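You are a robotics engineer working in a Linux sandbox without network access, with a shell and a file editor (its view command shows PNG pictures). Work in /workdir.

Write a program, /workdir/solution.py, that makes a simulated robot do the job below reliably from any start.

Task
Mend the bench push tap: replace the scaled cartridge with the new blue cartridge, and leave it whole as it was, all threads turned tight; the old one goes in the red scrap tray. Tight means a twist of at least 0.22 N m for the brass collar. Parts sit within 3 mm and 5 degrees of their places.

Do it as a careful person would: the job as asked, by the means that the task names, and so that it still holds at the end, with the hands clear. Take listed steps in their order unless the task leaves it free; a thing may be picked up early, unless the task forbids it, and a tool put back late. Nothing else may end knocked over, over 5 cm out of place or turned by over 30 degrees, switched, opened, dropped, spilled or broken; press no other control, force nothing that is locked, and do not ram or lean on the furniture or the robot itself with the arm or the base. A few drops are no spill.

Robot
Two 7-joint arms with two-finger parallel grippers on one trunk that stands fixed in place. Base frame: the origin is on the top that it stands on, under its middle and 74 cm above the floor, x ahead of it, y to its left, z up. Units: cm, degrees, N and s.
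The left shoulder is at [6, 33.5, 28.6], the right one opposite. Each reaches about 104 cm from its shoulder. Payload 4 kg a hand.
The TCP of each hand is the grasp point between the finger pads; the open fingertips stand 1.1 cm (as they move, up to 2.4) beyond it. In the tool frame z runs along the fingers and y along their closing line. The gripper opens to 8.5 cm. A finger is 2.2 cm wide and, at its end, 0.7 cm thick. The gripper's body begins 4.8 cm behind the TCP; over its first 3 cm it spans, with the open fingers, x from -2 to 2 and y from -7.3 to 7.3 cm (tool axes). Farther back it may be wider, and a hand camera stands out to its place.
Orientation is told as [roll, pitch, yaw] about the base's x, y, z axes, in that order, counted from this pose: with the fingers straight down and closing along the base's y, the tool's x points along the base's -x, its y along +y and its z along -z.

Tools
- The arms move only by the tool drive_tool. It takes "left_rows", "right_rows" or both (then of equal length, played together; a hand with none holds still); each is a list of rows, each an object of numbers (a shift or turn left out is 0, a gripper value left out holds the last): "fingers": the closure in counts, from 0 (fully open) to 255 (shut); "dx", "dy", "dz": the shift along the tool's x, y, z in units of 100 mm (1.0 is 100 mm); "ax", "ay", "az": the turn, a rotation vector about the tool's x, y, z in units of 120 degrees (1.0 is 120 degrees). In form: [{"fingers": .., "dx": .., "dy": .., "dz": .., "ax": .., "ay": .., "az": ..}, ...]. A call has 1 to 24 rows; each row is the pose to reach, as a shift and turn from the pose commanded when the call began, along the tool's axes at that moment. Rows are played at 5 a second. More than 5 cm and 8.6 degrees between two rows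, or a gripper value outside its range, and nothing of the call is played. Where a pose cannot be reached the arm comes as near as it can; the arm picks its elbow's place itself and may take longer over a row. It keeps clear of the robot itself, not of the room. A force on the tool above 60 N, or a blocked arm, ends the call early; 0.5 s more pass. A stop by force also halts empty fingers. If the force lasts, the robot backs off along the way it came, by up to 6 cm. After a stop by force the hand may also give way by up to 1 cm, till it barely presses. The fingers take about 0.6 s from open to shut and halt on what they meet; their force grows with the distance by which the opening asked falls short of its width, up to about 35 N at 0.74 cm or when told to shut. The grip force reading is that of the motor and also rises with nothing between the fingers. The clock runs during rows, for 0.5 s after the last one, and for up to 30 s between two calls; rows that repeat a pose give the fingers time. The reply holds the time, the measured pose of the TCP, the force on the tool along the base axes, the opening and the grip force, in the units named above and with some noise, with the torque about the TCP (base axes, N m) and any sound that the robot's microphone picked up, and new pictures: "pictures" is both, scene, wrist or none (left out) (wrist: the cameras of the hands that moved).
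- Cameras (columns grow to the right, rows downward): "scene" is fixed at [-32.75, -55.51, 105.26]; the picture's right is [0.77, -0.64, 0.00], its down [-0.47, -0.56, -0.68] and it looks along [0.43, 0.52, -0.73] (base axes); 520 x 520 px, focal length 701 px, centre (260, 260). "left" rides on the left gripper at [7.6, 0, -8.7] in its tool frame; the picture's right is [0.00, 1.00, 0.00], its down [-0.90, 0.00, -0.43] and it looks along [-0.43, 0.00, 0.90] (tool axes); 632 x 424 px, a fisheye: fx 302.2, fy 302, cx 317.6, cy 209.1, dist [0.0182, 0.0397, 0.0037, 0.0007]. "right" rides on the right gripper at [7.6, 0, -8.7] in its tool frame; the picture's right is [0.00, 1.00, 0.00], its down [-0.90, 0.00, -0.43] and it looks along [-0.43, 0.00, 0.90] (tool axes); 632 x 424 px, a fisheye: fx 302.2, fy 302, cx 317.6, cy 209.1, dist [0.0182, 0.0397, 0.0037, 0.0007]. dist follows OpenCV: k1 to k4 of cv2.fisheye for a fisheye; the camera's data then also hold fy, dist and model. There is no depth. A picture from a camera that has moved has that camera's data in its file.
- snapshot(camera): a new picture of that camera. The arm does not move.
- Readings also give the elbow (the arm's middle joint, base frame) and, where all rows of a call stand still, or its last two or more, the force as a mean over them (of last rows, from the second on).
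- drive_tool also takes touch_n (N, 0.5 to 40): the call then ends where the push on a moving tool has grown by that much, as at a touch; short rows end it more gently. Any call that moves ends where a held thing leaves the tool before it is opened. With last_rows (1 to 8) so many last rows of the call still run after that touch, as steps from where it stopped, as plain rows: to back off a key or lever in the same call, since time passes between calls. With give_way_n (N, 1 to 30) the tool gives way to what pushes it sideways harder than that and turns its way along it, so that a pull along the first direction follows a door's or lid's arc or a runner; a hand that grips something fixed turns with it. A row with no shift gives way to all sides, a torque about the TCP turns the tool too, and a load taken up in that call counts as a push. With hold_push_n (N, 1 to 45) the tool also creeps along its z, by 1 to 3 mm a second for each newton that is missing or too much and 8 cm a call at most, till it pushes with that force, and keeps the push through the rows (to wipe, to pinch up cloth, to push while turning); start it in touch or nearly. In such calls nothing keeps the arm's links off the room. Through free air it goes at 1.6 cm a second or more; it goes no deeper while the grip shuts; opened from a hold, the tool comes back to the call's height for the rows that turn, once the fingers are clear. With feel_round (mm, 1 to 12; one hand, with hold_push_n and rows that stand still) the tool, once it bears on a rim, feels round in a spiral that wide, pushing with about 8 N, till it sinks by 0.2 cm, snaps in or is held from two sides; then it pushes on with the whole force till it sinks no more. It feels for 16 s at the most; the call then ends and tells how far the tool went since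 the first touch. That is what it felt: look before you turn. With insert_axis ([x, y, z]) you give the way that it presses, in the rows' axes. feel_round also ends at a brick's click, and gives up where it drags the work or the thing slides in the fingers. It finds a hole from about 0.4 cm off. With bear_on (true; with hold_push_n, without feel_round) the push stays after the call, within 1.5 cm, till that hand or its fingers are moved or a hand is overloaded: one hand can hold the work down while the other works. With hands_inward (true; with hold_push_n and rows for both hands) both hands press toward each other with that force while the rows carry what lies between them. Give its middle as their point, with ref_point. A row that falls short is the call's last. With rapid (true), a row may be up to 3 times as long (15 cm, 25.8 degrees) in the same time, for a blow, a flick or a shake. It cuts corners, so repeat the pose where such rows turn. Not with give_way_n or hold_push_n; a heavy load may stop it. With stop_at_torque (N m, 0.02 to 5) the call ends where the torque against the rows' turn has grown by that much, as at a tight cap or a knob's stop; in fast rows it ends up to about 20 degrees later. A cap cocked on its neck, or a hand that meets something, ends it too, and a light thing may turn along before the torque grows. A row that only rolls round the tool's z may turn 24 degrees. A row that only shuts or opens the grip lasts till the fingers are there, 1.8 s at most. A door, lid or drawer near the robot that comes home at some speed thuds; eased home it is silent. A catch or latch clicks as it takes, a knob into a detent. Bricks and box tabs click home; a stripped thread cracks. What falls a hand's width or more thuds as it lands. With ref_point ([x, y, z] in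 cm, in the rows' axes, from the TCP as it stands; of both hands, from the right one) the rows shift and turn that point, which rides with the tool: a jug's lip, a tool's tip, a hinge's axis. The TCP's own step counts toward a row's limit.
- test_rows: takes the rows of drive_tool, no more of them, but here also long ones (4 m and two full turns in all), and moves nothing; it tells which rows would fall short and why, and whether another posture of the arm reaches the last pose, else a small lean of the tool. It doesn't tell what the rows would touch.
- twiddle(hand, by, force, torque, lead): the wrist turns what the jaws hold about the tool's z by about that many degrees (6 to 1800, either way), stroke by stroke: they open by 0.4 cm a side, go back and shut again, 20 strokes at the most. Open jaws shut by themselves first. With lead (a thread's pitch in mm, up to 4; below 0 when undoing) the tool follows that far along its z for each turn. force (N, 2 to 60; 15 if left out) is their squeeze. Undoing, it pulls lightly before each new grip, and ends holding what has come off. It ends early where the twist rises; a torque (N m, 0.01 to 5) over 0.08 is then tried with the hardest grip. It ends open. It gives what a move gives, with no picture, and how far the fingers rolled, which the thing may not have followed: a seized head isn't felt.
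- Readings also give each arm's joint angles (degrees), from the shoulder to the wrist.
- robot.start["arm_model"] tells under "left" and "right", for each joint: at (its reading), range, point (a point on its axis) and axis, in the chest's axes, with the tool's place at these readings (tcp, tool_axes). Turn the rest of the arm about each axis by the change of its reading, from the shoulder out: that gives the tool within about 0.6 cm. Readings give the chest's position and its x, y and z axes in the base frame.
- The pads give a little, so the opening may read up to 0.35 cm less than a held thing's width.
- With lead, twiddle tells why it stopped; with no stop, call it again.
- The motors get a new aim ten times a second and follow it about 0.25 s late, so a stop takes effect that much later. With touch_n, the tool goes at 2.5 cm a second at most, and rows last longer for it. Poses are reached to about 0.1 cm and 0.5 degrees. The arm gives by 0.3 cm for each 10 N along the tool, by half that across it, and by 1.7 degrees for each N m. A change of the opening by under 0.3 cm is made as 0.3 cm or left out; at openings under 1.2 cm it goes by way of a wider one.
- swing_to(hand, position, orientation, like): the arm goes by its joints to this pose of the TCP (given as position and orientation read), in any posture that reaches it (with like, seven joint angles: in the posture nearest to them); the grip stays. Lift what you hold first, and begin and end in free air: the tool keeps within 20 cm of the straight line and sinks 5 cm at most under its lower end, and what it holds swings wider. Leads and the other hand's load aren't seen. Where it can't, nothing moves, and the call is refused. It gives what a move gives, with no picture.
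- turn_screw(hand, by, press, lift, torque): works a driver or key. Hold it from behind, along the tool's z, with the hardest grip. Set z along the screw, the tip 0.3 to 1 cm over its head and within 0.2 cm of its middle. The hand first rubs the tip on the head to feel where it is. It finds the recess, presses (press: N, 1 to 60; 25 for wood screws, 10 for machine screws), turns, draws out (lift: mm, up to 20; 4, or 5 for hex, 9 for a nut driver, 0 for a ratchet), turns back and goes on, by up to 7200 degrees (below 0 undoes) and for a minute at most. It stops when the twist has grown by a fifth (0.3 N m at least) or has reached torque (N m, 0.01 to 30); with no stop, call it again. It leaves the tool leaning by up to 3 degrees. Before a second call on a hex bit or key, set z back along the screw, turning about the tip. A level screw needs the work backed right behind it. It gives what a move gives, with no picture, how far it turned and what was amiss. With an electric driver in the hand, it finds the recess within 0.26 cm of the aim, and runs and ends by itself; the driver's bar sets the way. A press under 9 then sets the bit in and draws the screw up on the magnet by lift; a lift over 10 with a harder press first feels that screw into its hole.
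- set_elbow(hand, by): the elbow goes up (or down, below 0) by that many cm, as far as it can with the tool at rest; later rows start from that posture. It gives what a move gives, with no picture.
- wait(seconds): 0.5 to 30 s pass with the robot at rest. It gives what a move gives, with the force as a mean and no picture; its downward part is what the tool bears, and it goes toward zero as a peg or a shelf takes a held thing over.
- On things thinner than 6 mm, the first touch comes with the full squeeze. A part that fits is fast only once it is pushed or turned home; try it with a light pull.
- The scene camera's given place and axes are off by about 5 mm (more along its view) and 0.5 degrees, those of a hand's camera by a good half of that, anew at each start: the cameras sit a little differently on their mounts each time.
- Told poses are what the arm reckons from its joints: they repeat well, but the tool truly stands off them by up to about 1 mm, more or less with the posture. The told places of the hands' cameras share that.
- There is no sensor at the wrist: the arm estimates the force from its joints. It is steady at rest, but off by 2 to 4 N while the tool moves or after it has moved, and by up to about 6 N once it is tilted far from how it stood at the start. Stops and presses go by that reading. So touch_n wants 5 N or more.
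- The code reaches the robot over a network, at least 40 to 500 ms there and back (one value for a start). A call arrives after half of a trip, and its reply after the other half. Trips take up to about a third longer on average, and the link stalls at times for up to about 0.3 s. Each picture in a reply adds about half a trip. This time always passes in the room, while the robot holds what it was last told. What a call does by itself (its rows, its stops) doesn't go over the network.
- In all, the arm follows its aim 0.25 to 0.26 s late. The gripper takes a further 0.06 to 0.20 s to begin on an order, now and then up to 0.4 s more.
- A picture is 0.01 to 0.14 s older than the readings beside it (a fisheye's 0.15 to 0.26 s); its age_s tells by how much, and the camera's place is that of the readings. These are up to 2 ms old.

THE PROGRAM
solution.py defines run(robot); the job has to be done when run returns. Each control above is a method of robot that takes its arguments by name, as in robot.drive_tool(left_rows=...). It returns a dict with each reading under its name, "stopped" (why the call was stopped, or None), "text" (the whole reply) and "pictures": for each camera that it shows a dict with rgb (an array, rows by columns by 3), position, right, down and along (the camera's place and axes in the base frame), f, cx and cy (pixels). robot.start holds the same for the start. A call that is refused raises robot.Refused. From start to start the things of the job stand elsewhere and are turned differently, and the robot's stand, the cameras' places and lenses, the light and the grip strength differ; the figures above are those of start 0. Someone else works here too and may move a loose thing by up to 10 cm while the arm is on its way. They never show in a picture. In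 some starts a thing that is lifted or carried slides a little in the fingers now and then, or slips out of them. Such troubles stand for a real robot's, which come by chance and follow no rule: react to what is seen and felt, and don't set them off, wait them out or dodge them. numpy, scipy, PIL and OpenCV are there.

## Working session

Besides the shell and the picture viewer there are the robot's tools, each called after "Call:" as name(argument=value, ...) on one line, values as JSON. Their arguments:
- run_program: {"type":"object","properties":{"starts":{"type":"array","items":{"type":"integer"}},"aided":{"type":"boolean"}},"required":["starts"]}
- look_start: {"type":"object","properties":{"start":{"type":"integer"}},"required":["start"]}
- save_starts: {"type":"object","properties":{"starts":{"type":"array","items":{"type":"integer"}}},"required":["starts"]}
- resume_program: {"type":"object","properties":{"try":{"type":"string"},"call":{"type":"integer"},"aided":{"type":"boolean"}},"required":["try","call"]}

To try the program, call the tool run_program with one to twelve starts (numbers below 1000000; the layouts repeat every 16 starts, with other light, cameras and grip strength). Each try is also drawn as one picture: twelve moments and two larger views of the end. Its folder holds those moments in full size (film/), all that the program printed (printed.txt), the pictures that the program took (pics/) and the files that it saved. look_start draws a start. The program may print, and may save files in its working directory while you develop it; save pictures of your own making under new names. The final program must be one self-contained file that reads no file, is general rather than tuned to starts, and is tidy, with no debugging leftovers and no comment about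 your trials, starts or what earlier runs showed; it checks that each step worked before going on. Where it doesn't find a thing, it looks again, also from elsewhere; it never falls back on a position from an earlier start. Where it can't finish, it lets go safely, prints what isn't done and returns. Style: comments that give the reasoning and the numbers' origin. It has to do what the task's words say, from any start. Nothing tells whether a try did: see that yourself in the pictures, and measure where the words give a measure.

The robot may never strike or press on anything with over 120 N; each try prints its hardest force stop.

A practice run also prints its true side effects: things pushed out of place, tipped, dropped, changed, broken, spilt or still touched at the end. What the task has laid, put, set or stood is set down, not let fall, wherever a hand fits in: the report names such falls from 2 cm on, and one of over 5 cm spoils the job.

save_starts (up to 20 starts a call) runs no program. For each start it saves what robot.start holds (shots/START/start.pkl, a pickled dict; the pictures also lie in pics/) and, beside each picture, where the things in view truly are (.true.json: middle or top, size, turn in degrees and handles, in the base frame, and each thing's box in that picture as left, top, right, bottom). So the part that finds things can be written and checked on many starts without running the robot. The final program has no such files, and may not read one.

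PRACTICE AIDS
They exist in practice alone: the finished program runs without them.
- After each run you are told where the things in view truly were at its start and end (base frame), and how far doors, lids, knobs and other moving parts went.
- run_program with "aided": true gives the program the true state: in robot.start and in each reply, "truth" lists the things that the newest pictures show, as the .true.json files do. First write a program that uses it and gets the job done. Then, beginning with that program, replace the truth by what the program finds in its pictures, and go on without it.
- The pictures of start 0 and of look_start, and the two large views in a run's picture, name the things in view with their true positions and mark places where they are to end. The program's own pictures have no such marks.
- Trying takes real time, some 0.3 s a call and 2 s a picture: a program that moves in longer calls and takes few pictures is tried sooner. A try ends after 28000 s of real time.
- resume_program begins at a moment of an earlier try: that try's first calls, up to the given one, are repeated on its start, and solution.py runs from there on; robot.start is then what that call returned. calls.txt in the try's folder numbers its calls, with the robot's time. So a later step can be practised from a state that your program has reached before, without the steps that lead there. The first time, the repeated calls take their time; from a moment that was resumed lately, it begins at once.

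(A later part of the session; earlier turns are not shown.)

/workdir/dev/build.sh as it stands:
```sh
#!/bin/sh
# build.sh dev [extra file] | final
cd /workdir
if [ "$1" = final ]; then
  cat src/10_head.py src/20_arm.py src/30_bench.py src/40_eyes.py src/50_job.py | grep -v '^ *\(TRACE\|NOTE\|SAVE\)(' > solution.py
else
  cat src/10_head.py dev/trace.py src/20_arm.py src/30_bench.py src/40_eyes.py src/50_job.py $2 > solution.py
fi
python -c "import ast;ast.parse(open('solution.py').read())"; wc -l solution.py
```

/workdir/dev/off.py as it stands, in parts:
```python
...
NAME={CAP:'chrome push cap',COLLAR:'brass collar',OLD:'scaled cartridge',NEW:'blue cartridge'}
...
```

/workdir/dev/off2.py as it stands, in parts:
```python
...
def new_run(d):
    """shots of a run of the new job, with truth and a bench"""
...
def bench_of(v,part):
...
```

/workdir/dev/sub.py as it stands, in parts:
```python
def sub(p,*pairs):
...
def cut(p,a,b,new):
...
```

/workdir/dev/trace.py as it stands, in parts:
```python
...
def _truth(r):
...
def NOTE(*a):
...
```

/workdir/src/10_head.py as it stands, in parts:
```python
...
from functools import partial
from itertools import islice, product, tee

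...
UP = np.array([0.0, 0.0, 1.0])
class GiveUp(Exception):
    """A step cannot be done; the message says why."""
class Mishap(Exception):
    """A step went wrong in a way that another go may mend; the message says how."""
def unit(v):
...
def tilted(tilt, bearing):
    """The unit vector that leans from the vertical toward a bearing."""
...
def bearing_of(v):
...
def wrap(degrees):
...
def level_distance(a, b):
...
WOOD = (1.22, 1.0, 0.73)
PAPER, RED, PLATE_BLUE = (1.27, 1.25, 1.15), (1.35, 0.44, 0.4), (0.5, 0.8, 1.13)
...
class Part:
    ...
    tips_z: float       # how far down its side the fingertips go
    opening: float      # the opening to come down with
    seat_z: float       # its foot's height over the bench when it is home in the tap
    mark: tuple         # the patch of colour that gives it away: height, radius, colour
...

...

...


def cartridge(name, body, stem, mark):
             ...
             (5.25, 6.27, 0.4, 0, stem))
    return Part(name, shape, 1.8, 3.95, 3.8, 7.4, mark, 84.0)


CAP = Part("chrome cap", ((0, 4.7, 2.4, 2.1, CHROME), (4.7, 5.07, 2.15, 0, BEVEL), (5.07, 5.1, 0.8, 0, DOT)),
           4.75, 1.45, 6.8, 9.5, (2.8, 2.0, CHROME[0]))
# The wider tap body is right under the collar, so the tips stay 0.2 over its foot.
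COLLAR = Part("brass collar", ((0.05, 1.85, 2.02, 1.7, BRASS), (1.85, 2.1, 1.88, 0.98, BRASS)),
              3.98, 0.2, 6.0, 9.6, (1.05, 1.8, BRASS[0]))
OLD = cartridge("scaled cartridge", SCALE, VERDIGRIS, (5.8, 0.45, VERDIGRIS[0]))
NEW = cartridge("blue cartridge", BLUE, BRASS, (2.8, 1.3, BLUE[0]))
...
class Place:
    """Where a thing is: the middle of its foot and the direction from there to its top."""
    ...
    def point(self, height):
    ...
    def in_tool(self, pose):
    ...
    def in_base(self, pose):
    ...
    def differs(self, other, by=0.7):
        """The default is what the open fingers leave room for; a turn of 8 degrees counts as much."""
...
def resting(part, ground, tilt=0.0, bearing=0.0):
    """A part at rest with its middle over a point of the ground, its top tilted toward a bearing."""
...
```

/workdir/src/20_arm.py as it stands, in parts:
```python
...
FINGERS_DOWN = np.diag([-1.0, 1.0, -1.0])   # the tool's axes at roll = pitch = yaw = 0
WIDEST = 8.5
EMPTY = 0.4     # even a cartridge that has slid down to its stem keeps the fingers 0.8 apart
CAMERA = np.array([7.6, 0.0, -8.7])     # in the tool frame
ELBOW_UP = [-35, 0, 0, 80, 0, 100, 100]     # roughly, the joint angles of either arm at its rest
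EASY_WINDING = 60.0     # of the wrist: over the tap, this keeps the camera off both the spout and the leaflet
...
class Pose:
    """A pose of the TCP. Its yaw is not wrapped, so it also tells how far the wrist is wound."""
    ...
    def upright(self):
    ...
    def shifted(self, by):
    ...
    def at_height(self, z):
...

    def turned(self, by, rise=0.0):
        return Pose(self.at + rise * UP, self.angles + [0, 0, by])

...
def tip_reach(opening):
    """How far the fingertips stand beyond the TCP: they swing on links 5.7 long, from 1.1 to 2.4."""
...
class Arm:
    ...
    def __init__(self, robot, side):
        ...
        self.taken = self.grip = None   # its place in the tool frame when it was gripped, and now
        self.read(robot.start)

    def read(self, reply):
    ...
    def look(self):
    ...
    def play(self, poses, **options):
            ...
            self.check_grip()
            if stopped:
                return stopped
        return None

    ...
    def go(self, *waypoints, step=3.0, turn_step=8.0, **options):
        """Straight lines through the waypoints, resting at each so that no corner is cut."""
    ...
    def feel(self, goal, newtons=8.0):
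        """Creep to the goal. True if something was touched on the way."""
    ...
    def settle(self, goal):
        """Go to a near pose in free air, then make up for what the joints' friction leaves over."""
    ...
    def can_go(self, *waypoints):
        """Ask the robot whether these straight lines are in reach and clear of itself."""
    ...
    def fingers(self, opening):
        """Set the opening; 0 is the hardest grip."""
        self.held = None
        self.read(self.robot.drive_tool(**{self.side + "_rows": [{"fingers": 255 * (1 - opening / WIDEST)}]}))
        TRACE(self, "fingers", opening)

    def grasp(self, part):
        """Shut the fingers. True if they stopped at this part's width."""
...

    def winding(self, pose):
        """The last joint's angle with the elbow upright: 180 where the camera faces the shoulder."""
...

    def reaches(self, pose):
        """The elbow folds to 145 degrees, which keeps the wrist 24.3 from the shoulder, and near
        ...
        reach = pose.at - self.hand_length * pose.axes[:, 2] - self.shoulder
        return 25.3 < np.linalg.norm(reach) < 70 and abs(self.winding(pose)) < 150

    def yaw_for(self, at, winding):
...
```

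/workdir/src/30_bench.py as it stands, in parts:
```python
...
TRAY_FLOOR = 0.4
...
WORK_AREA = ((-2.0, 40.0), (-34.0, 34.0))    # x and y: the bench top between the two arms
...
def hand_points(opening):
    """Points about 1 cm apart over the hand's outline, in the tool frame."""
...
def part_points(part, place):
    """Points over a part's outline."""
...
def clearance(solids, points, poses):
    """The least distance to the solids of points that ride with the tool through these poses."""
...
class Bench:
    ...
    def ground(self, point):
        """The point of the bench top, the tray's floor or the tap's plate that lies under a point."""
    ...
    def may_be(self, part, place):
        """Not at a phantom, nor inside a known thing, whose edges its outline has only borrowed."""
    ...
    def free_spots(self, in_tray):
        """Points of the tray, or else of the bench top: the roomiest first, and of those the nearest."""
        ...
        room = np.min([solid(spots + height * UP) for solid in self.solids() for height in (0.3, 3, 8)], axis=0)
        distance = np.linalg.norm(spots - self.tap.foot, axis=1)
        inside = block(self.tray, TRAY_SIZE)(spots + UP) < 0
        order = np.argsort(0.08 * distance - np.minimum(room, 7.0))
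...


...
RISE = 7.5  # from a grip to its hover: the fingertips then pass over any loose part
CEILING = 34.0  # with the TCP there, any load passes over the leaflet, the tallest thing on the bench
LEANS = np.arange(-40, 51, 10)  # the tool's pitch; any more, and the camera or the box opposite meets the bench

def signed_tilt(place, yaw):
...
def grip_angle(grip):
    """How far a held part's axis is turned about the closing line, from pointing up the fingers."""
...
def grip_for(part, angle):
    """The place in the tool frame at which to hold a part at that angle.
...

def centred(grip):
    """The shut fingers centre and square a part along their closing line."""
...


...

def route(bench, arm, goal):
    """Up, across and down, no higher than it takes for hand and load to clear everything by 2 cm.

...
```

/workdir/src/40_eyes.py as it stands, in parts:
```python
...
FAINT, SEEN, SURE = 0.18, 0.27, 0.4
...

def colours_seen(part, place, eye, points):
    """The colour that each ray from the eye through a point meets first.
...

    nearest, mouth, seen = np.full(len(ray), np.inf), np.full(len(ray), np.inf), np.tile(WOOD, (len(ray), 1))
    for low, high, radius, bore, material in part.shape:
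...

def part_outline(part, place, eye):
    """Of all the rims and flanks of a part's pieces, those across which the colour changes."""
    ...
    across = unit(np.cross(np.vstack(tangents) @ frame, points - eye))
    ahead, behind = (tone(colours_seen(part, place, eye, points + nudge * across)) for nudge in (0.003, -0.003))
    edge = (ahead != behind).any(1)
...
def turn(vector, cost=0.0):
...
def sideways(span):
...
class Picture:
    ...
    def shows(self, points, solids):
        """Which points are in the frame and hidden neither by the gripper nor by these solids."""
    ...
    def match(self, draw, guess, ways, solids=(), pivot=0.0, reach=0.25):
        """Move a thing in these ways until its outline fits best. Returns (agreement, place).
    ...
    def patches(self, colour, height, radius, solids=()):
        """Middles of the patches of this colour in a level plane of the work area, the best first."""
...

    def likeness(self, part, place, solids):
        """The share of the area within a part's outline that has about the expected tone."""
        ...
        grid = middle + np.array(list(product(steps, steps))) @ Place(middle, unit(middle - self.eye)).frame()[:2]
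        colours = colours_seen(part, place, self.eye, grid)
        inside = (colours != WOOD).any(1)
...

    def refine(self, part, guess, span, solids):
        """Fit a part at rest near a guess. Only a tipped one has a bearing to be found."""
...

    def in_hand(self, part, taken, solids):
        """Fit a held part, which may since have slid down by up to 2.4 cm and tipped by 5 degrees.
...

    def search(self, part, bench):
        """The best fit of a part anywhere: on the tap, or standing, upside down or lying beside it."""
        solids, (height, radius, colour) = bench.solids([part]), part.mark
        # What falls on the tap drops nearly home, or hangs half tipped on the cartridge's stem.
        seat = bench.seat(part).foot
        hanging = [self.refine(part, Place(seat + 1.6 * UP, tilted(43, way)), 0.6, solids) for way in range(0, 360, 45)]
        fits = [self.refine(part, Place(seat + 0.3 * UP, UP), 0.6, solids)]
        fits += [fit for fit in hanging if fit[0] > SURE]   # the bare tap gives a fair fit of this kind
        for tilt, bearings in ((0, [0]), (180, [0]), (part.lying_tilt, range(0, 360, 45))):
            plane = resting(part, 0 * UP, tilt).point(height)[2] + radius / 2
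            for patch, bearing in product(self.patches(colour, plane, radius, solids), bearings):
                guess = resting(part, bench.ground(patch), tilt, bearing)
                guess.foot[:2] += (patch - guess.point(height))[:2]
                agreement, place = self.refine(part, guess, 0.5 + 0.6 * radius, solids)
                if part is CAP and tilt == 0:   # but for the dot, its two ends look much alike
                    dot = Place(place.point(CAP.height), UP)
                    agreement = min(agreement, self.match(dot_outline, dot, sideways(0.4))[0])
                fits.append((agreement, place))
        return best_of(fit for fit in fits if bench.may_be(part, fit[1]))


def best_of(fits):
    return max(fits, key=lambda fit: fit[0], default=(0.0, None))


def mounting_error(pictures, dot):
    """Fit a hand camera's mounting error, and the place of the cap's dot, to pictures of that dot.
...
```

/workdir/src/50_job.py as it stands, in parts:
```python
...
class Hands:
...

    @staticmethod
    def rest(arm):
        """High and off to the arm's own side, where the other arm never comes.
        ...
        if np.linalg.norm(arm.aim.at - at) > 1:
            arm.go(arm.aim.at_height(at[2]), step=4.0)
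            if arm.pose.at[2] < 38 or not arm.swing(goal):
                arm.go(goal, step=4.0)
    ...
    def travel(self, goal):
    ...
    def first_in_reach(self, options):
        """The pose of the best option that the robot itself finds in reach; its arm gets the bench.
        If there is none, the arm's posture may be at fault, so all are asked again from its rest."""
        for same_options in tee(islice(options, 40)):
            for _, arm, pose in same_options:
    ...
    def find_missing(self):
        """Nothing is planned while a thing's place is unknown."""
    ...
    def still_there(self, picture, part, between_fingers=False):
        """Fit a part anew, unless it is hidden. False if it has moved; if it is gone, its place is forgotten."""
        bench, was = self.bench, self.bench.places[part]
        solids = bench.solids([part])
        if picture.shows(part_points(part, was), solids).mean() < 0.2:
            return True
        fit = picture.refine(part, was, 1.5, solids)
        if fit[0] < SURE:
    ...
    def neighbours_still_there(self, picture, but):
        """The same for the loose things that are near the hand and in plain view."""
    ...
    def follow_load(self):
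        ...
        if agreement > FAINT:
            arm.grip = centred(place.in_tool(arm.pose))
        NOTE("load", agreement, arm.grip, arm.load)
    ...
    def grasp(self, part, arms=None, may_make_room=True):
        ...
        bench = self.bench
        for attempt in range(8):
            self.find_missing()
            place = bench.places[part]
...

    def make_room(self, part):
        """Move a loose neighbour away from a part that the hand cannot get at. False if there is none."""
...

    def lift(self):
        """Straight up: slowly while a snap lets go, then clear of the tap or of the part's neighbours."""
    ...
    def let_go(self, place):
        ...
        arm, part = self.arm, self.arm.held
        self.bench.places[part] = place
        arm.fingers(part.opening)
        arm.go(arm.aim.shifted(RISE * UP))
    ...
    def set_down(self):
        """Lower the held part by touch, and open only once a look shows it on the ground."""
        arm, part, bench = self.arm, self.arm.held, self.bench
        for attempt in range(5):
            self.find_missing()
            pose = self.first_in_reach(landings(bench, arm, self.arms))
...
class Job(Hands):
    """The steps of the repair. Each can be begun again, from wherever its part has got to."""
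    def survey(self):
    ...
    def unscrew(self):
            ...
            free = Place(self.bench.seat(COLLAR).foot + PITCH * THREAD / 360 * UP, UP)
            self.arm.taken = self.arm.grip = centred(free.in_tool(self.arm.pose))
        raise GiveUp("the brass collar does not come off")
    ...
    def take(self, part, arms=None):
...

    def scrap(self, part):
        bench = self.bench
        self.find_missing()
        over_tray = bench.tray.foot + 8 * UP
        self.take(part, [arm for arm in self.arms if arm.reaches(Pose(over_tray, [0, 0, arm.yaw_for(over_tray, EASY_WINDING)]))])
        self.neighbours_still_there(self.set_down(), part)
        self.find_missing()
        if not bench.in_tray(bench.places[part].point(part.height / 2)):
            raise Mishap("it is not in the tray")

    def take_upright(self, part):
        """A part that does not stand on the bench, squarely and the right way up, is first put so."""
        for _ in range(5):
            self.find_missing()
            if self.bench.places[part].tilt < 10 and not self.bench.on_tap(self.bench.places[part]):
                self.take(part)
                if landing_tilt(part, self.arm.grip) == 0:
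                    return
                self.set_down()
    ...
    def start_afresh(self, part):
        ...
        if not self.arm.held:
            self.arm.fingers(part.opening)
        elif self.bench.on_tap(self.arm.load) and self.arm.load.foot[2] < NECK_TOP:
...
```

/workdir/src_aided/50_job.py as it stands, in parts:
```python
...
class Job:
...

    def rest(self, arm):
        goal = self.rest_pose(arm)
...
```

View /workdir/pics/m.png

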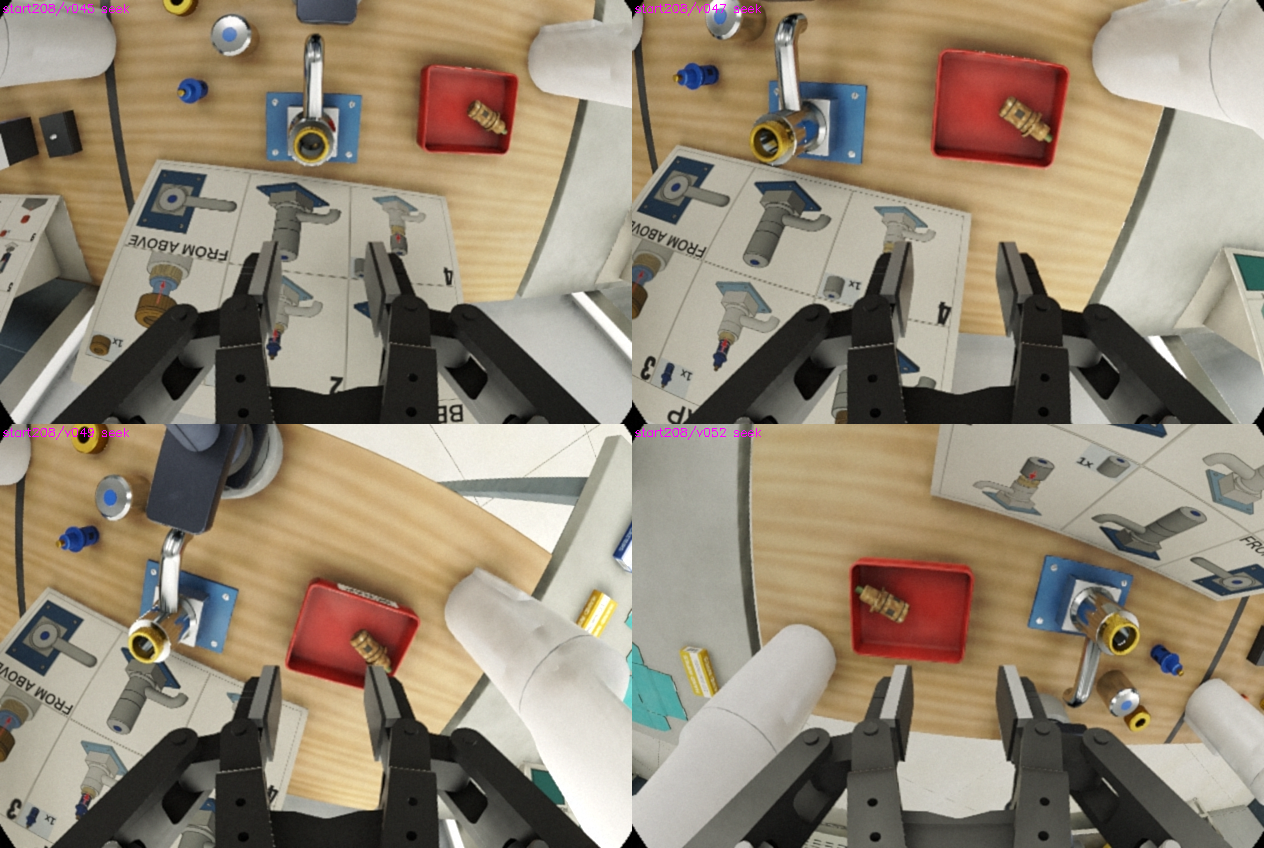

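```bash
cd /workdir && cp -r src /tmp/src_before_pinch && cat > /tmp/e6.py <<'EOF'
exec(open('dev/sub.py').read())
sub('src/10_head.py',
 ("from itertools import islice, product, tee","from itertools import chain, islice, product, tee"),
 ("    opening: float      # the opening to come down with\n",""),
 ("1.8, 3.95, 3.8, 7.4,","1.8, 3.95, 7.4,"),("4.75, 1.45, 6.8, 9.5,","4.75, 1.45, 9.5,"),("3.98, 0.2, 6.0, 9.6,","3.98, 0.2, 9.6,"))
sub('src/20_arm.py',
 ("WIDEST = 8.5\n","WIDEST = 8.5\nSLACK = 2.0     # the fingers pass a part 1 cm off on either side\n"),
 ("    def turned(self, by, rise=0.0):",'''    def is_near(self, other):
        return np.linalg.norm(self.at - other.at) < 2 and np.abs(self.angles - other.angles).max() < 8

    def turned(self, by, rise=0.0):'''),
 ("        self.read(robot.start)\n","        self.missed = []    # poses that it has failed to get to\n        self.read(robot.start)\n"),
 ("return 25.3 < np.linalg.norm(reach) < 70 and abs(self.winding(pose)) < 150",
  "return (25.3 < np.linalg.norm(reach) < 70 and abs(self.winding(pose)) < 150\n                and not any(map(pose.is_near, self.missed)))"),
 ('"""Set the opening; 0 is the hardest grip."""\n        self.held = None\n        self.read(self.robot.drive_tool(**{self.side + "_rows": [{"fingers": 255 * (1 - opening / WIDEST)}]}))',
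  '"""Set the opening; 0 is the hardest grip."""\n        self.held = None\n        closure = 255 * max(1 - opening / WIDEST, 0)\n        self.read(self.robot.drive_tool(**{self.side + "_rows": [{"fingers": closure}]}))'))
cut('src/20_arm.py',"    def grasp(self, part):","    def winding(self",'''    def grasp(self, part, anyhow=False):
        """Shut the fingers. True if they stopped at this part's width, or else, if that will do, on any of it."""
        self.fingers(0)
        if abs(self.width - part.grip_width) < 0.25 or anyhow and self.width > 1.5:
            self.held = part
        return self.held is not None

    def squared(self, place):
        """The grip on a part seen at this place: the pads centre it and lie flat on its sides, or on its ends."""
        part, grip = self.held, place.in_tool(self.pose)
        slant, half = abs(grip.axis[1]), part.height / 2
        on_ends = slant > 0.95 or slant > 0.3 and abs(self.width - part.height) < abs(self.width - part.grip_width)
        axis = unit(grip.axis * ([0, 1, 0] if on_ends else [1, 0, 1]))
        return Place(grip.point(half) * [1, 0, 1] - half * axis, axis)

''')
cut('src/30_bench.py',"def centred(grip):","def route(",'''def by_ends(grip):
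    return abs(grip.axis[1]) > 0.5


def opening_for(part, slant):
    """For a part whose axis has that share along the closing line."""
    return min(part.grip_width * np.sqrt(max(1 - slant ** 2, 0)) + part.height * abs(slant) + SLACK, WIDEST)


def pose_for(grip, place, yaw):
    """The tool's pose, with its closing line level, that brings a part so held to a place."""
    lean = 0.0 if by_ends(grip) else wrap(grip_angle(grip) + signed_tilt(place, yaw))
    pose = Pose(place.foot, [0, np.clip(lean, LEANS[0], LEANS[-1]), yaw])
    return pose.shifted(-pose.axes @ grip.foot)


def landing_tilt(part, grip):
    """The least tilt at which a part so held can be put to rest; it rights itself by 7 degrees."""
    if by_ends(grip):
        return part.lying_tilt
    return next(tilt for tilt in (0, part.lying_tilt, -part.lying_tilt, 180)
                if LEANS[0] - 7 <= wrap(grip_angle(grip) + tilt) <= LEANS[-1] + 7)


def ranked(bench, part, candidates, hand, least_room=0.4):
    """Of (cost, arm, pose), those in reach with room for the hand's points on the way down, the best first.

    A cm of room, up to 2.5, is worth 20 degrees of lean, and a clear view of the part from above
    or from close by a little less each. A half-wound wrist breaks ties."""
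    solids, body, options = bench.solids([part]), hand[hand[:, 2] < -4], []
    for cost, arm, pose in candidates:
        way = [pose.shifted(height * UP) for height in np.linspace(0, RISE, 4)]
        if arm.reaches(way[0]) and arm.reaches(way[-1]) and pose.at[2] + min(body @ pose.axes[2]) > 0.7:
            room = clearance(solids, hand, way)
            if room > least_room:
                for rise in (0 * UP, RISE * pose.axes[2]):
                    sight = np.linspace(CAMERA + rise, [0, 0, 2], 12)[:9]
                    cost += 0.8 * (clearance(solids, sight, [pose]) < 0.8)
                cost += 0.05 * abs(pose.angles[1]) - min(room, 2.5) + 0.002 * abs(arm.winding(pose) - EASY_WINDING)
                options.append((cost, arm, pose))
    return sorted(options, key=lambda option: option[0])


def approaches(bench, part, place, arms):
    """Ways to take a part, with the first of these arms if that is as good.

    A fallen part is taken with the tool leaning one way, so that leaning the other way rights it by
    a quarter turn. The scrap needs no righting."""
    candidates = []
    for arm in arms:
        yaws = arm.yaws(place.foot) if place.standing else bearing_of(place.axis) + HALF_TURNS
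        for yaw, lean in product(yaws, LEANS):
            angle = wrap(lean - signed_tilt(place, yaw))
            if not (place.lying and abs(angle) > 100):
                grip = grip_for(part, angle)
                cost = 0.3 * (arm is not arms[0]) + abs(landing_tilt(part, grip)) / 15 * (part is not OLD)
                candidates.append((cost, arm, pose_for(grip, place, yaw)))
    return ranked(bench, part, candidates, hand_points(part.grip_width + SLACK))


def last_resorts(bench, part, place, arms):
    """Ways to take a part that lies too near something for any of those.

    The hand may then lean either way, and take it by its ends, or aslant so that the shutting
    fingers turn it. The pinch is 0.35 over its axis, which keeps the fingertips off the bench."""
    for slant in (0, 90, 30, -30, 60, -60) if place.lying else ():
        pinch = place.point(part.height / 2 if slant == 90 else np.mean(part.shape[0][:2])) + 0.35 * UP
        poses = [Pose(pinch, [0, lean, yaw]) for yaw in bearing_of(place.axis) + slant + HALF_TURNS for lean in LEANS]
        poses = [pose.shifted((1.0 - tip_reach(part.grip_width)) * pose.axes[:, 2]) for pose in poses]
        # Nothing else may lie between the fingers, so their whole sweep has to be free.
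        sweep = np.linspace(opening_for(part, np.sin(np.radians(slant))), 3.8, 4)
        yield from ranked(bench, part, product([0.0], arms, poses), np.vstack([hand_points(width) for width in sweep]))


def landings(bench, arm, arms):
    """Ways to set the held part down: the scrap in the tray, any other part beside the tap.

    One that has to be laid on its side goes where one of these arms should then be able to stand
    it up, and so not back where it came from."""
    part, grip = arm.held, arm.grip
    tilt, hand = landing_tilt(part, grip), hand_points(min(arm.width + SLACK, WIDEST))

    def can_be_righted(place):
        best = approaches(bench, part, place, arms)[:1]
        return any(landing_tilt(part, place.in_tool(pose)) == 0 for _, _, pose in best)

    for least_room, spot in product((2.0, 0.4), bench.free_spots(in_tray=part is OLD)):
        poses = [pose_for(grip, resting(part, spot, tilt, yaw + 90 * grip.axis[1]), yaw) for yaw in arm.yaws(spot)]
        for option in ranked(bench, part, product([0.0], [arm], poses), hand, least_room)[:8]:
            place = grip.in_base(option[2])
            if tilt == 0 or part is OLD or place.differs(bench.vacated, by=5.0) and can_be_righted(place):
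                yield option


''')
sub('src/30_bench.py',
 ("LEANS = np.arange","HALF_TURNS = 180 * np.arange(-3, 4)\nLEANS = np.arange"),
 ('''        distance = np.linalg.norm(spots - self.tap.foot, axis=1)
''','''        room = np.minimum(room, spots[:, 0] - WORK_AREA[0][0])    # behind that, the bench ends
        distance = np.linalg.norm(spots - self.tap.foot, axis=1)
'''))
# eyes
sub('src/40_eyes.py',
 ("def colours_seen(part, place, eye, points):","def colours_seen(part, place, eye, points, backdrop):"),
 ("np.tile(WOOD, (len(ray), 1))","np.tile(backdrop, (len(ray), 1))"),
 ("def part_outline(part, place, eye):","def part_outline(part, place, eye, backdrop=WOOD):"),
 ("points + nudge * across)) for nudge in (0.003, -0.003))","points + nudge * across, backdrop))\n                     for nudge in (0.003, -0.003))"),
 ("def likeness(self, part, place, solids):","def likeness(self, part, place, solids):"),
 ("colours_seen(part, place, self.eye, grid)","colours_seen(part, place, self.eye, grid, WOOD)"))
cut('src/40_eyes.py',"    def refine(self","    def in_hand(",'''    def refine(self, part, guess, span, bench):
        """Fit a part at rest near a guess. Only a tipped one has a bearing to be found."""
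        solids, ways = bench.solids([part]), sideways(span) + [turn(25 * UP)] * (not guess.standing)
        draw = partial(part_outline, part, backdrop=RED if bench.in_tray(guess.point(part.height / 2)) else WOOD)
        agreement, place = self.match(draw, guess, ways, solids, part.mark[0])
        return agreement * np.sqrt(self.likeness(part, place, solids)), place

''')
cut('src/40_eyes.py',"    def search(self","def best_of(",'''    def search(self, part, bench):
        """The best fit of a part anywhere: on the tap, or standing, upside down or lying beside it."""
        solids, (height, radius, colour) = bench.solids([part]), part.mark
        # What falls on the tap drops nearly home, or hangs half tipped on the cartridge's stem.
        # The bare tap fits either fairly well, so only a sure fit counts there.
        seat = bench.seat(part).foot
        guesses = [Place(seat + 0.3 * UP, UP)] + [Place(seat + 1.6 * UP, tilted(43, way)) for way in range(0, 360, 45)]
        fits = [fit for fit in (self.refine(part, guess, 0.6, bench) for guess in guesses) if fit[0] > SURE]
        for tilt, bearings in ((0, [0]), (180, [0]), (part.lying_tilt, range(0, 360, 45))):
            plane = resting(part, 0 * UP, tilt).point(height)[2] + radius / 2
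            for patch, bearing in product(self.patches(colour, plane, radius, solids), bearings):
                guess = resting(part, bench.ground(patch), tilt, bearing)
                guess.foot[:2] += (patch - guess.point(height))[:2]
                agreement, place = self.refine(part, guess, 0.5 + 0.6 * radius, bench)
                if part is CAP and tilt == 0:   # but for the dot, its two ends look much alike
                    dot = Place(place.point(CAP.height), UP)
                    agreement = min(agreement, self.match(dot_outline, dot, sideways(0.4))[0])
                fits.append((agreement, place))
            if part is OLD and tilt < 180:  # the tray's red swamps its small mark, so all of the tray is tried
                for x, y, bearing in product((-3, 0, 3), (-3, 0, 3), bearings):
                    guess = resting(part, bench.tray.foot + [x, y, TRAY_FLOOR], tilt, bearing)
                    fits.append(self.refine(part, guess, 1.5, bench))
        return best_of(fit for fit in fits if bench.may_be(part, fit[1]))


''')
# job
cut('src/50_job.py',"    def make_room(self","    def lift(self","")
cut('src/50_job.py',"    def grasp(self, part","    def lift(self",'''    def grasp(self, part, arms=None):
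        """Shut the fingers on a part, wherever it has got to."""
        bench = self.bench
        for attempt in range(8):
            self.find_missing()
            place = bench.places[part]
            NOTE("want", part.name, place)
            task = bench, part, place, arms or self.arms
            pose = self.first_in_reach(chain(approaches(*task), last_resorts(*task)))
            if pose is None:
                del bench.places[part]
            elif self.grasp_at(part, pose, wary=attempt < 2):
                bench.phantoms.clear()
                return
            if part not in bench.places:
                bench.phantoms.append(place)
        raise GiveUp(f"the {part.name} could not be gripped")

    def grasp_at(self, part, pose, wary):
        """One go, with a look from above and another from close by. If wary, the neighbours are checked too."""
        arm, bench, planned = self.arm, self.bench, self.bench.places[part]
        opening = opening_for(part, planned.in_tool(pose).axis[1])
        arm.fingers(opening)
        self.travel(pose.shifted(RISE * UP))
        picture = arm.look()
        if not self.still_there(picture, part) or wary and not self.neighbours_still_there(picture, part):
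            return False
        pose = pose.shifted(bench.places[part].point(part.tips_z) - planned.point(part.tips_z))
        arm.settle(pose.shifted(RISE * UP))
        if not arm.feel(pose) and self.still_there(arm.look(), part, True) and arm.grasp(part, planned.lying):
            bench.vacated = bench.places.pop(part)
            arm.taken = arm.grip = arm.squared(bench.vacated)
            return True
        if arm.width < EMPTY:
            del bench.places[part]
        arm.fingers(opening)
        arm.go(pose.shifted(RISE * UP))
        return False

''')
sub('src/50_job.py',
 ("    @staticmethod\n    def rest(arm):","    def rest(self, arm):"),
 ("            arm.go(arm.aim.at_height(at[2]), step=4.0)\n","            arm.go(*route(self.bench, arm, arm.aim.upright().at_height(at[2])), step=4.0)\n"),
 ("        if stopped:\n            raise Mishap(f\"the arm did not","        if stopped:\n            self.arm.missed.append(goal)\n            raise Mishap(f\"the arm did not"),
 ("islice(options, 40)","islice(options, 80)"),
 ("picture.refine(part, was, 1.5, solids)","picture.refine(part, was, 1.5, bench)"),
 ("        solids = bench.solids([part])\n        if picture.shows(part_points(part, was), solids).mean()","        if picture.shows(part_points(part, was), bench.solids([part])).mean()"),
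 ("arm.grip = centred(place.in_tool(arm.pose))","arm.grip = arm.squared(place)"),
 ("self.arm.taken = self.arm.grip = centred(free.in_tool(self.arm.pose))","self.arm.taken = self.arm.grip = self.arm.squared(free)"),
 ("        self.bench.places[part] = place\n        arm.fingers(part.opening)","        self.bench.places[part] = place\n        arm.fingers(arm.width + SLACK)"),
 ("            self.arm.fingers(part.opening)","            self.arm.fingers(max(self.arm.width, part.grip_width + SLACK))"),
 ("        for attempt in range(5):\n            try:","        for attempt in range(8):\n            try:"))
cut('src/50_job.py',"    def scrap(self","    def take_upright",'''    def scrap(self, part):
        bench = self.bench

        def in_tray():
            self.find_missing()
            return bench.in_tray(bench.places[part].point(part.height / 2))

        fell_in = in_tray()
        over_tray = bench.tray.foot + 8 * UP
        arms = [arm for arm in self.arms if arm.reaches(Pose(over_tray, [0, 0, arm.yaw_for(over_tray, EASY_WINDING)]))]
        if fell_in and not approaches(bench, part, bench.places[part], arms):
            return  # no hand fits in to set it down anew
        self.take(part, arms)
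        self.neighbours_still_there(self.set_down(), part)
        if not in_tray():
            raise Mishap("it is not in the tray")

''')
EOF
python /tmp/e6.py && grep -n "opening\b" src/50_job.py | head; grep -n "centred\|\.opening" src/*.py; dev/build.sh dev dev/inject.py
cat > /tmp/p8.py <<'EOF'
exec(open('dev/off2.py').read())
import time
def f(pl): return None if pl is None else (pl.foot.round(1).tolist(),round(pl.tilt),round(bearing_of(pl.axis)))
for d,ks in (('runs/030_start208',range(45,55)),('runs/030_start211',range(25,45))):
    for v in new_run(d):
        t=v['T'].get(NAME[OLD])
        if int(v['id'].split()[1]) not in ks or not t or t['centre'][1]<12 or v['held']: continue
        b=bench_of(v,OLD); t0=time.time(); q,pl=picture(v).search(OLD,b)
        print(v['id'],v['tag'],t['centre'],t['tilt'],'%.2f'%q,f(pl),'err %.1f'%np.linalg.norm(pl.point(OLD.height/2)-t['centre']),'%.1fs'%(time.time()-t0))
EOF
timeout 500 python /tmp/p8.py
```

```text
168:        opening = opening_for(part, planned.in_tool(pose).axis[1])
169:        arm.fingers(opening)
182:        arm.fingers(opening)
src/40_eyes.py:150:        self.shot, self.pose, self.opening = shot, pose, opening
src/40_eyes.py:184:        finger = (np.abs(np.abs(y) - self.opening / 2 - 0.6) < 0.65) & (z < tip_reach(self.opening) + 0.1)
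1524 solution.py
030.208 45 seek [15.8, 22.4, 1.9] 84 0.50 ([14.6, 19.7, 1.6], 84, 64) err 0.2 14.9s
030.208 46 seek [15.8, 22.4, 1.9] 84 0.53 ([14.5, 19.6, 1.6], 84, 64) err 0.1 14.6s
030.208 47 seek [15.8, 22.4, 1.9] 84 0.48 ([14.6, 19.6, 1.6], 84, 65) err 0.1 16.2s
030.208 48 seek [15.8, 22.4, 1.9] 84 0.44 ([14.6, 20.0, 1.6], 84, 63) err 0.4 14.4s
030.208 49 seek [15.8, 22.4, 1.9] 84 0.44 ([14.6, 19.6, 1.6], 84, 66) err 0.1 16.5s
030.208 50 seek [15.8, 22.4, 1.9] 84 0.50 ([14.5, 19.5, 1.6], 84, 67) err 0.1 15.6s
030.208 51 seek [15.8, 22.4, 1.9] 84 0.50 ([14.5, 19.5, 1.6], 84, 67) err 0.1 14.6s
030.208 52 seek [15.8, 22.4, 1.9] 84 0.48 ([14.5, 19.5, 1.6], 84, 65) err 0.1 16.4s
030.208 53 seek [15.8, 22.4, 1.9] 84 0.50 ([14.5, 19.3, 1.6], 84, 67) err 0.3 14.9s
030.208 54 seek [15.8, 22.4, 1.9] 84 0.45 ([14.5, 19.5, 1.6], 84, 64) err 0.1 16.8s
030.211 34 seek [16.0, 14.3, 3.6] 0 0.54 ([16.2, 14.3, 0.4], 0, 0) err 0.2 15.8s
030.211 35 grasp [16.0, 14.3, 3.6] 0 0.44 ([16.1, 14.3, 0.4], 0, 0) err 0.1 16.6s
030.211 36 grasp [16.0, 14.3, 3.6] 0 0.29 ([16.1, 14.4, 0.4], 0, 0) err 0.1 16.4s
030.211 40 let_go [14.9, 18.0, 3.6] 0 0.59 ([15.0, 18.0, 0.4], 0, 0) err 0.1 17.1s
030.211 41 grasp [14.9, 18.0, 3.6] 0 0.00 ([10.1, 14.1, 0.4], 0, 0) err 6.2 15.5s
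030.211 43 seek [14.9, 18.0, 3.6] 0 0.61 ([15.0, 18.1, 0.4], 0, 0) err 0.1 15.9s
030.211 44 grasp [14.9, 18.0, 3.6] 0 0.01 ([10.2, 10.4, 1.6], 84, 106) err 7.4 13.9s
```

```bash
cd /workdir && cat > /tmp/p9.py <<'EOF'
exec(open('dev/off2.py').read())
import cProfile,pstats
v=new_run('runs/030_start208')[45]; b=bench_of(v,OLD); p=picture(v)
cProfile.run('p.search(OLD,b)','/tmp/prof'); pstats.Stats('/tmp/prof').sort_stats('cumtime').print_stats(16)
EOF
python /tmp/p9.py | tail -22 | cut -c1-130
```

```text
   Ordered by: cumulative time
   List reduced from 171 to 16 due to restriction <16>

   ncalls  tottime  percall  cumtime  percall filename:lineno(function)
        1    0.000    0.000   16.644   16.644 {built-in method builtins.exec}
        1    0.000    0.000   16.644   16.644 <string>:1(<module>)
        1    0.005    0.005   16.644   16.644 <string>:282(search)
       90    0.003    0.000   16.080    0.179 <string>:262(refine)
       90    1.033    0.011   15.021    0.167 <string>:198(match)
      450    0.473    0.001    7.800    0.017 <string>:190(agreement)
      999    0.128    0.000    6.547    0.007 <string>:173(tones_at)
     1542    5.141    0.003    5.815    0.004 <string>:164(pixels)
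      543    0.145    0.000    5.462    0.010 <string>:178(shows)
    57816    4.399    0.000    4.399    0.000 {method 'reduce' of 'numpy.ufunc' objects}
    10608    0.880    0.000    3.866    0.000 <string>:31(distance)
    16050    0.011    0.000    2.171    0.000 {method 'max' of 'numpy.ndarray' objects}
     5082    0.395    0.000    1.467    0.000 <string>:16(distance)
      450    0.121    0.000    1.414    0.003 <string>:62(part_outline)
```

```bash
cd /workdir && cat > dev/awk.py <<'EOF'


def run(robot):
    rng = np.random.default_rng(int(robot.start["pictures"]["scene"]["rgb"][::7, ::7].sum()))
    job = Job(robot); job.survey(); b = job.bench
    job.persist(job.put_aside, CAP)
    parts = [NEW, CAP]
    if rng.random() < 0.5:
        job.persist(job.put_aside, COLLAR); parts = [COLLAR, NEW, CAP]
    job.persist(job.take_upright, parts[0])
    for k in range(4):
        part, arm = job.arm.held, job.arm
        for _ in range(3000):
            g = np.array([19 + rng.normal(0, 6), -4 + rng.normal(0, 6), 0]); yaw = arm.yaw_for(g, rng.uniform(-120, 120))
            pose = Pose(g, [0, rng.choice([-40, 50]), yaw]); pose = pose.shifted(g + (rng.uniform(6, 9)) * UP - arm.grip.in_base(pose).point(part.height / 2))
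            pts = np.vstack([hand_points(part.grip_width + 2), part_points(part, arm.grip)])
            if level_distance(g, b.tap.foot) < 10 and arm.reaches(pose) and clearance(b.solids(), pts, [pose.shifted(h * UP) for h in (0, 3, 6, 9)]) > 0.7 and arm.can_go(*route(b, arm, pose.shifted(8 * UP)), pose):
                break
        try:
            job.travel(pose.shifted(8 * UP)); arm.go(pose); arm.fingers(part.grip_width + 2); arm.go(pose.shifted(8 * UP))
        except Mishap:
            pass
        arm.look(); t = _truth(robot.snapshot(camera="scene")).get(part.name.split()[0])
        NOTE("MISHAP dropped on purpose", t)
        try:
            if part is not parts[(k + 1) % len(parts)]:
                job.persist(lambda p: (job.take_upright(p), job.set_down()), part)
            print(part.name, t, "ok")
            if k < 3: job.persist(job.take_upright, parts[(k + 1) % len(parts)])
        except GiveUp as e:
            print(part.name, t, "FAILED", e); break
    job.stand_down()
EOF
dev/build.sh dev dev/awk.py
```

```text
1528 solution.py
```

Call:
run_program(starts=[216,217,218,219,220,221,222,223], aided=true)

```text
start 216: the program ran to its end; ended at 1465 s after 760 calls; force stops 0; side effects: none; picture: runs/031_start216/film.png
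truly, at the start (base frame, cm): blue cartridge middle [9.0, -21.2, 3.2], turned 67.0 degrees; chrome push cap middle [19.0, -1.0, 12.1], turned -90.0 degrees; scrap top [15.0, 19.0, 0.4], turned -87.0 degrees; push tap leaflet middle [34.7, -9.3, 13.3], turned -91.0 degrees; red scrap tray middle [15.0, 19.0, 1.6], turned -87.0 degrees
truly, at the end (base frame, cm): blue cartridge middle [3.3, -11.7, 1.5], turned -47.0 degrees; brass collar middle [19.0, -1.0, 10.7], turned -90.0 degrees; chrome push cap middle [17.0, -14.0, 2.6], turned 162.0 degrees; scaled cartridge middle [19.0, -1.0, 10.6], turned -90.0 degrees; dispenser tank body middle [18.5, -51.0, 7.6], turned -90.0 degrees; dispenser leaflet middle [38.9, -66.0, 13.3], turned -90.0 degrees
blue cartridge ([22.6, -9.3, 3.2], 0) ok
chrome cap ([11.4, -15.2, 2.6], 180) ok
blue cartridge ([14.3, -8.9, 3.2], 0) ok
The chrome cap: the arm did not arrive (out of reach).
The chrome cap: the arm did not arrive (out of reach).
The chrome cap: the arm did not arrive (out of reach).
chrome cap ([7.7, -20.8, 2.4], 90) ok

start 217: the program ran to its end; ended at 881 s after 423 calls; force stops 0; side effects: none; picture: runs/031_start217/film.png
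truly, at the start (base frame, cm): blue cartridge middle [22.5, -22.9, 3.2], turned 146.0 degrees; chrome push cap middle [19.0, -1.0, 12.1], turned -90.0 degrees; scrap top [15.0, 19.0, 0.4], turned -87.0 degrees; push tap leaflet middle [38.0, -10.3, 13.3], turned -91.0 degrees; red scrap tray middle [15.0, 19.0, 1.6], turned -87.0 degrees; dispenser tank body middle [18.5, -51.0, 7.6], turned -90.0 degrees; tank hood middle [18.5, -40.5, 1.7], turned -86.0 degrees
truly, at the end (base frame, cm): blue cartridge middle [7.9, -10.0, 3.2], turned -131.0 degrees; brass collar middle [19.0, -1.0, 10.7], turned -90.0 degrees; chrome push cap middle [15.0, -16.9, 2.6], turned -40.0 degrees; scaled cartridge middle [19.0, -1.0, 10.6], turned -90.0 degrees; scrap top [15.0, 19.0, 0.4], turned -87.0 degrees; dispenser tank body middle [18.5, -51.0, 7.6], turned -90.0 degrees; dispenser leaflet middle [38.9, -66.0, 13.3], turned -90.0 degrees
blue cartridge ([15.5, -9.5, 1.5], 84) ok
chrome cap ([17.1, -16.3, 2.6], 180) FAILED the chrome cap could not be stood up

start 218: the program ran to its end; ended at 908 s after 563 calls; force stops 0; side effects: none; picture: runs/031_start218/film.png
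truly, at the start (base frame, cm): blue cartridge middle [25.4, -3.8, 3.2], turned 9.0 degrees; chrome push cap middle [19.0, -1.0, 12.1], turned -90.0 degrees; scrap top [15.0, 19.0, 0.4], turned -87.0 degrees; push tap leaflet middle [39.1, 3.3, 13.3], turned -92.0 degrees; red scrap tray middle [15.0, 19.0, 1.6], turned -87.0 degrees
truly, at the end (base frame, cm): blue cartridge middle [11.0, -19.0, 3.2], turned -77.0 degrees; brass collar middle [7.9, -10.1, 1.1], turned 32.0 degrees; chrome push cap middle [19.1, -14.1, 2.6], turned -155.0 degrees; scaled cartridge middle [19.0, -1.0, 10.6], turned -90.0 degrees; scrap top [15.0, 19.0, 0.4], turned -87.0 degrees; dispenser tank body middle [18.5, -51.0, 7.6], turned -90.0 degrees; dispenser leaflet middle [38.9, -66.0, 13.3], turned -90.0 degrees
brass collar ([19.8, -7.6, 1.5], 15) ok
blue cartridge ([25.2, -6.9, 1.5], 84) ok
chrome cap ([21.5, -23.6, 2.6], 180) ok
brass collar ([20.9, -7.6, 1.5], 15) ok

start 219: the program ran to its end; ended at 837 s after 553 calls; force stops 0; side effects: none; picture: runs/031_start219/film.png
truly, at the start (base frame, cm): blue cartridge middle [18.9, 8.4, 3.2], turned 79.0 degrees; chrome push cap middle [19.0, -1.0, 12.1], turned -90.0 degrees; scrap top [15.0, 19.0, 0.4], turned -87.0 degrees; push tap leaflet middle [35.7, 3.3, 13.3], turned -85.0 degrees; red scrap tray middle [15.0, 19.0, 1.6], turned -87.0 degrees
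truly, at the end (base frame, cm): blue cartridge middle [18.9, 8.4, 3.2], turned 79.0 degrees; brass collar middle [26.9, -10.7, 2.1], turned 160.0 degrees; chrome push cap middle [18.7, -14.8, 2.6], turned -94.0 degrees; scaled cartridge middle [19.0, -0.9, 10.6], turned -90.0 degrees; scrap top [15.0, 19.0, 0.4], turned -87.0 degrees; dispenser tank body middle [18.5, -51.0, 7.6], turned -90.0 degrees; dispenser leaflet middle [38.9, -66.0, 13.3], turned -90.0 degrees
The brass collar: the brass collar was not found.
The brass collar: the brass collar was not found.
The brass collar: the brass collar was not found.
The brass collar: the brass collar was not found.
The brass collar: the brass collar was not found.
The brass collar: the brass collar was not found.
The brass collar: the brass collar was not found.
The brass collar: the brass collar was not found.
brass collar ([26.9, -10.7, 2.1], 122) FAILED the brass collar kept going wrong

start 220: the simulator could not run this start; take another

start 221: the program ran to its end; ended at 1050 s after 512 calls; force stops 0; side effects: none; picture: runs/031_start221/film.png
truly, at the start (base frame, cm): blue cartridge middle [23.2, -8.2, 3.2], turned -98.0 degrees; chrome push cap middle [19.0, -1.0, 12.1], turned -90.0 degrees; scrap top [15.0, 19.0, 0.4], turned -87.0 degrees; push tap leaflet middle [37.8, 0.8, 13.3], turned -94.0 degrees
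truly, at the end (base frame, cm): blue cartridge middle [23.2, -8.2, 3.2], turned -98.0 degrees; brass collar middle [18.3, -6.7, 1.7], turned -17.0 degrees; chrome push cap middle [17.0, -14.0, 2.6], turned -97.0 degrees; scaled cartridge middle [19.0, -1.0, 10.6], turned -90.0 degrees; scrap top [15.0, 19.0, 0.4], turned -87.0 degrees; dispenser tank body middle [18.5, -51.0, 7.6], turned -90.0 degrees; dispenser leaflet middle [38.9, -66.0, 13.3], turned -90.0 degrees
brass collar ([18.3, -6.7, 1.7], 0) FAILED the brass collar could not be gripped

start 222: the program ran to its end; ended at 1895 s after 676 calls; force stops 0; side effects: none; picture: runs/031_start222/film.png
truly, at the start (base frame, cm): blue cartridge middle [24.6, 11.3, 3.2], turned -124.0 degrees; chrome push cap middle [19.0, -1.0, 12.1], turned -90.0 degrees; scrap top [15.0, 19.0, 0.4], turned -87.0 degrees; push tap leaflet middle [39.6, -1.1, 13.3], turned -90.0 degrees
truly, at the end (base frame, cm): blue cartridge middle [4.0, 11.9, 3.2], turned -171.0 degrees; brass collar middle [8.9, -12.1, 1.1], turned -73.0 degrees; chrome push cap middle [10.1, -1.8, 2.4], turned 123.0 degrees; scaled cartridge middle [19.0, -1.0, 10.6], turned -90.0 degrees; scrap top [15.0, 19.0, 0.4], turned -87.0 degrees; dispenser tank body middle [18.5, -51.0, 7.6], turned -90.0 degrees; dispenser leaflet middle [38.9, -66.0, 13.3], turned -90.0 degrees
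brass collar ([13.8, 6.5, 1.4], 9) ok
blue cartridge ([26.1, -2.4, 3.2], 0) ok
chrome cap ([10.1, -1.8, 2.4], 89) FAILED the chrome cap could not be gripped

start 223: the program ran to its end; ended at 1181 s after 640 calls; force stops 0; side effects: none; picture: runs/031_start223/film.png
truly, at the start (base frame, cm): blue cartridge middle [14.1, -11.4, 3.2], turned 79.0 degrees; chrome push cap middle [19.0, -1.0, 12.1], turned -90.0 degrees; scrap top [15.0, 19.0, 0.4], turned -87.0 degrees; push tap leaflet middle [35.0, -2.3, 13.3], turned -93.0 degrees; red scrap tray middle [15.0, 19.0, 1.6], turned -87.0 degrees
truly, at the end (base frame, cm): blue cartridge middle [17.0, -14.1, 3.2], turned -135.0 degrees; brass collar middle [17.1, -22.8, 1.1], turned -37.0 degrees; chrome push cap middle [8.1, -11.9, 2.6], turned -41.0 degrees; scaled cartridge middle [19.0, -1.0, 10.6], turned -90.0 degrees; scrap top [15.0, 19.0, 0.4], turned -87.0 degrees; dispenser tank body middle [18.5, -51.0, 7.6], turned -90.0 degrees; dispenser leaflet middle [38.9, -66.0, 13.3], turned -90.0 degrees
brass collar ([13.0, -11.5, 1.1], 180) ok
blue cartridge ([19.5, -11.6, 1.5], 84) ok
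chrome cap ([6.4, -9.3, 2.6], 180) ok
brass collar ([19.2, 5.7, 1.5], 14) ok
```

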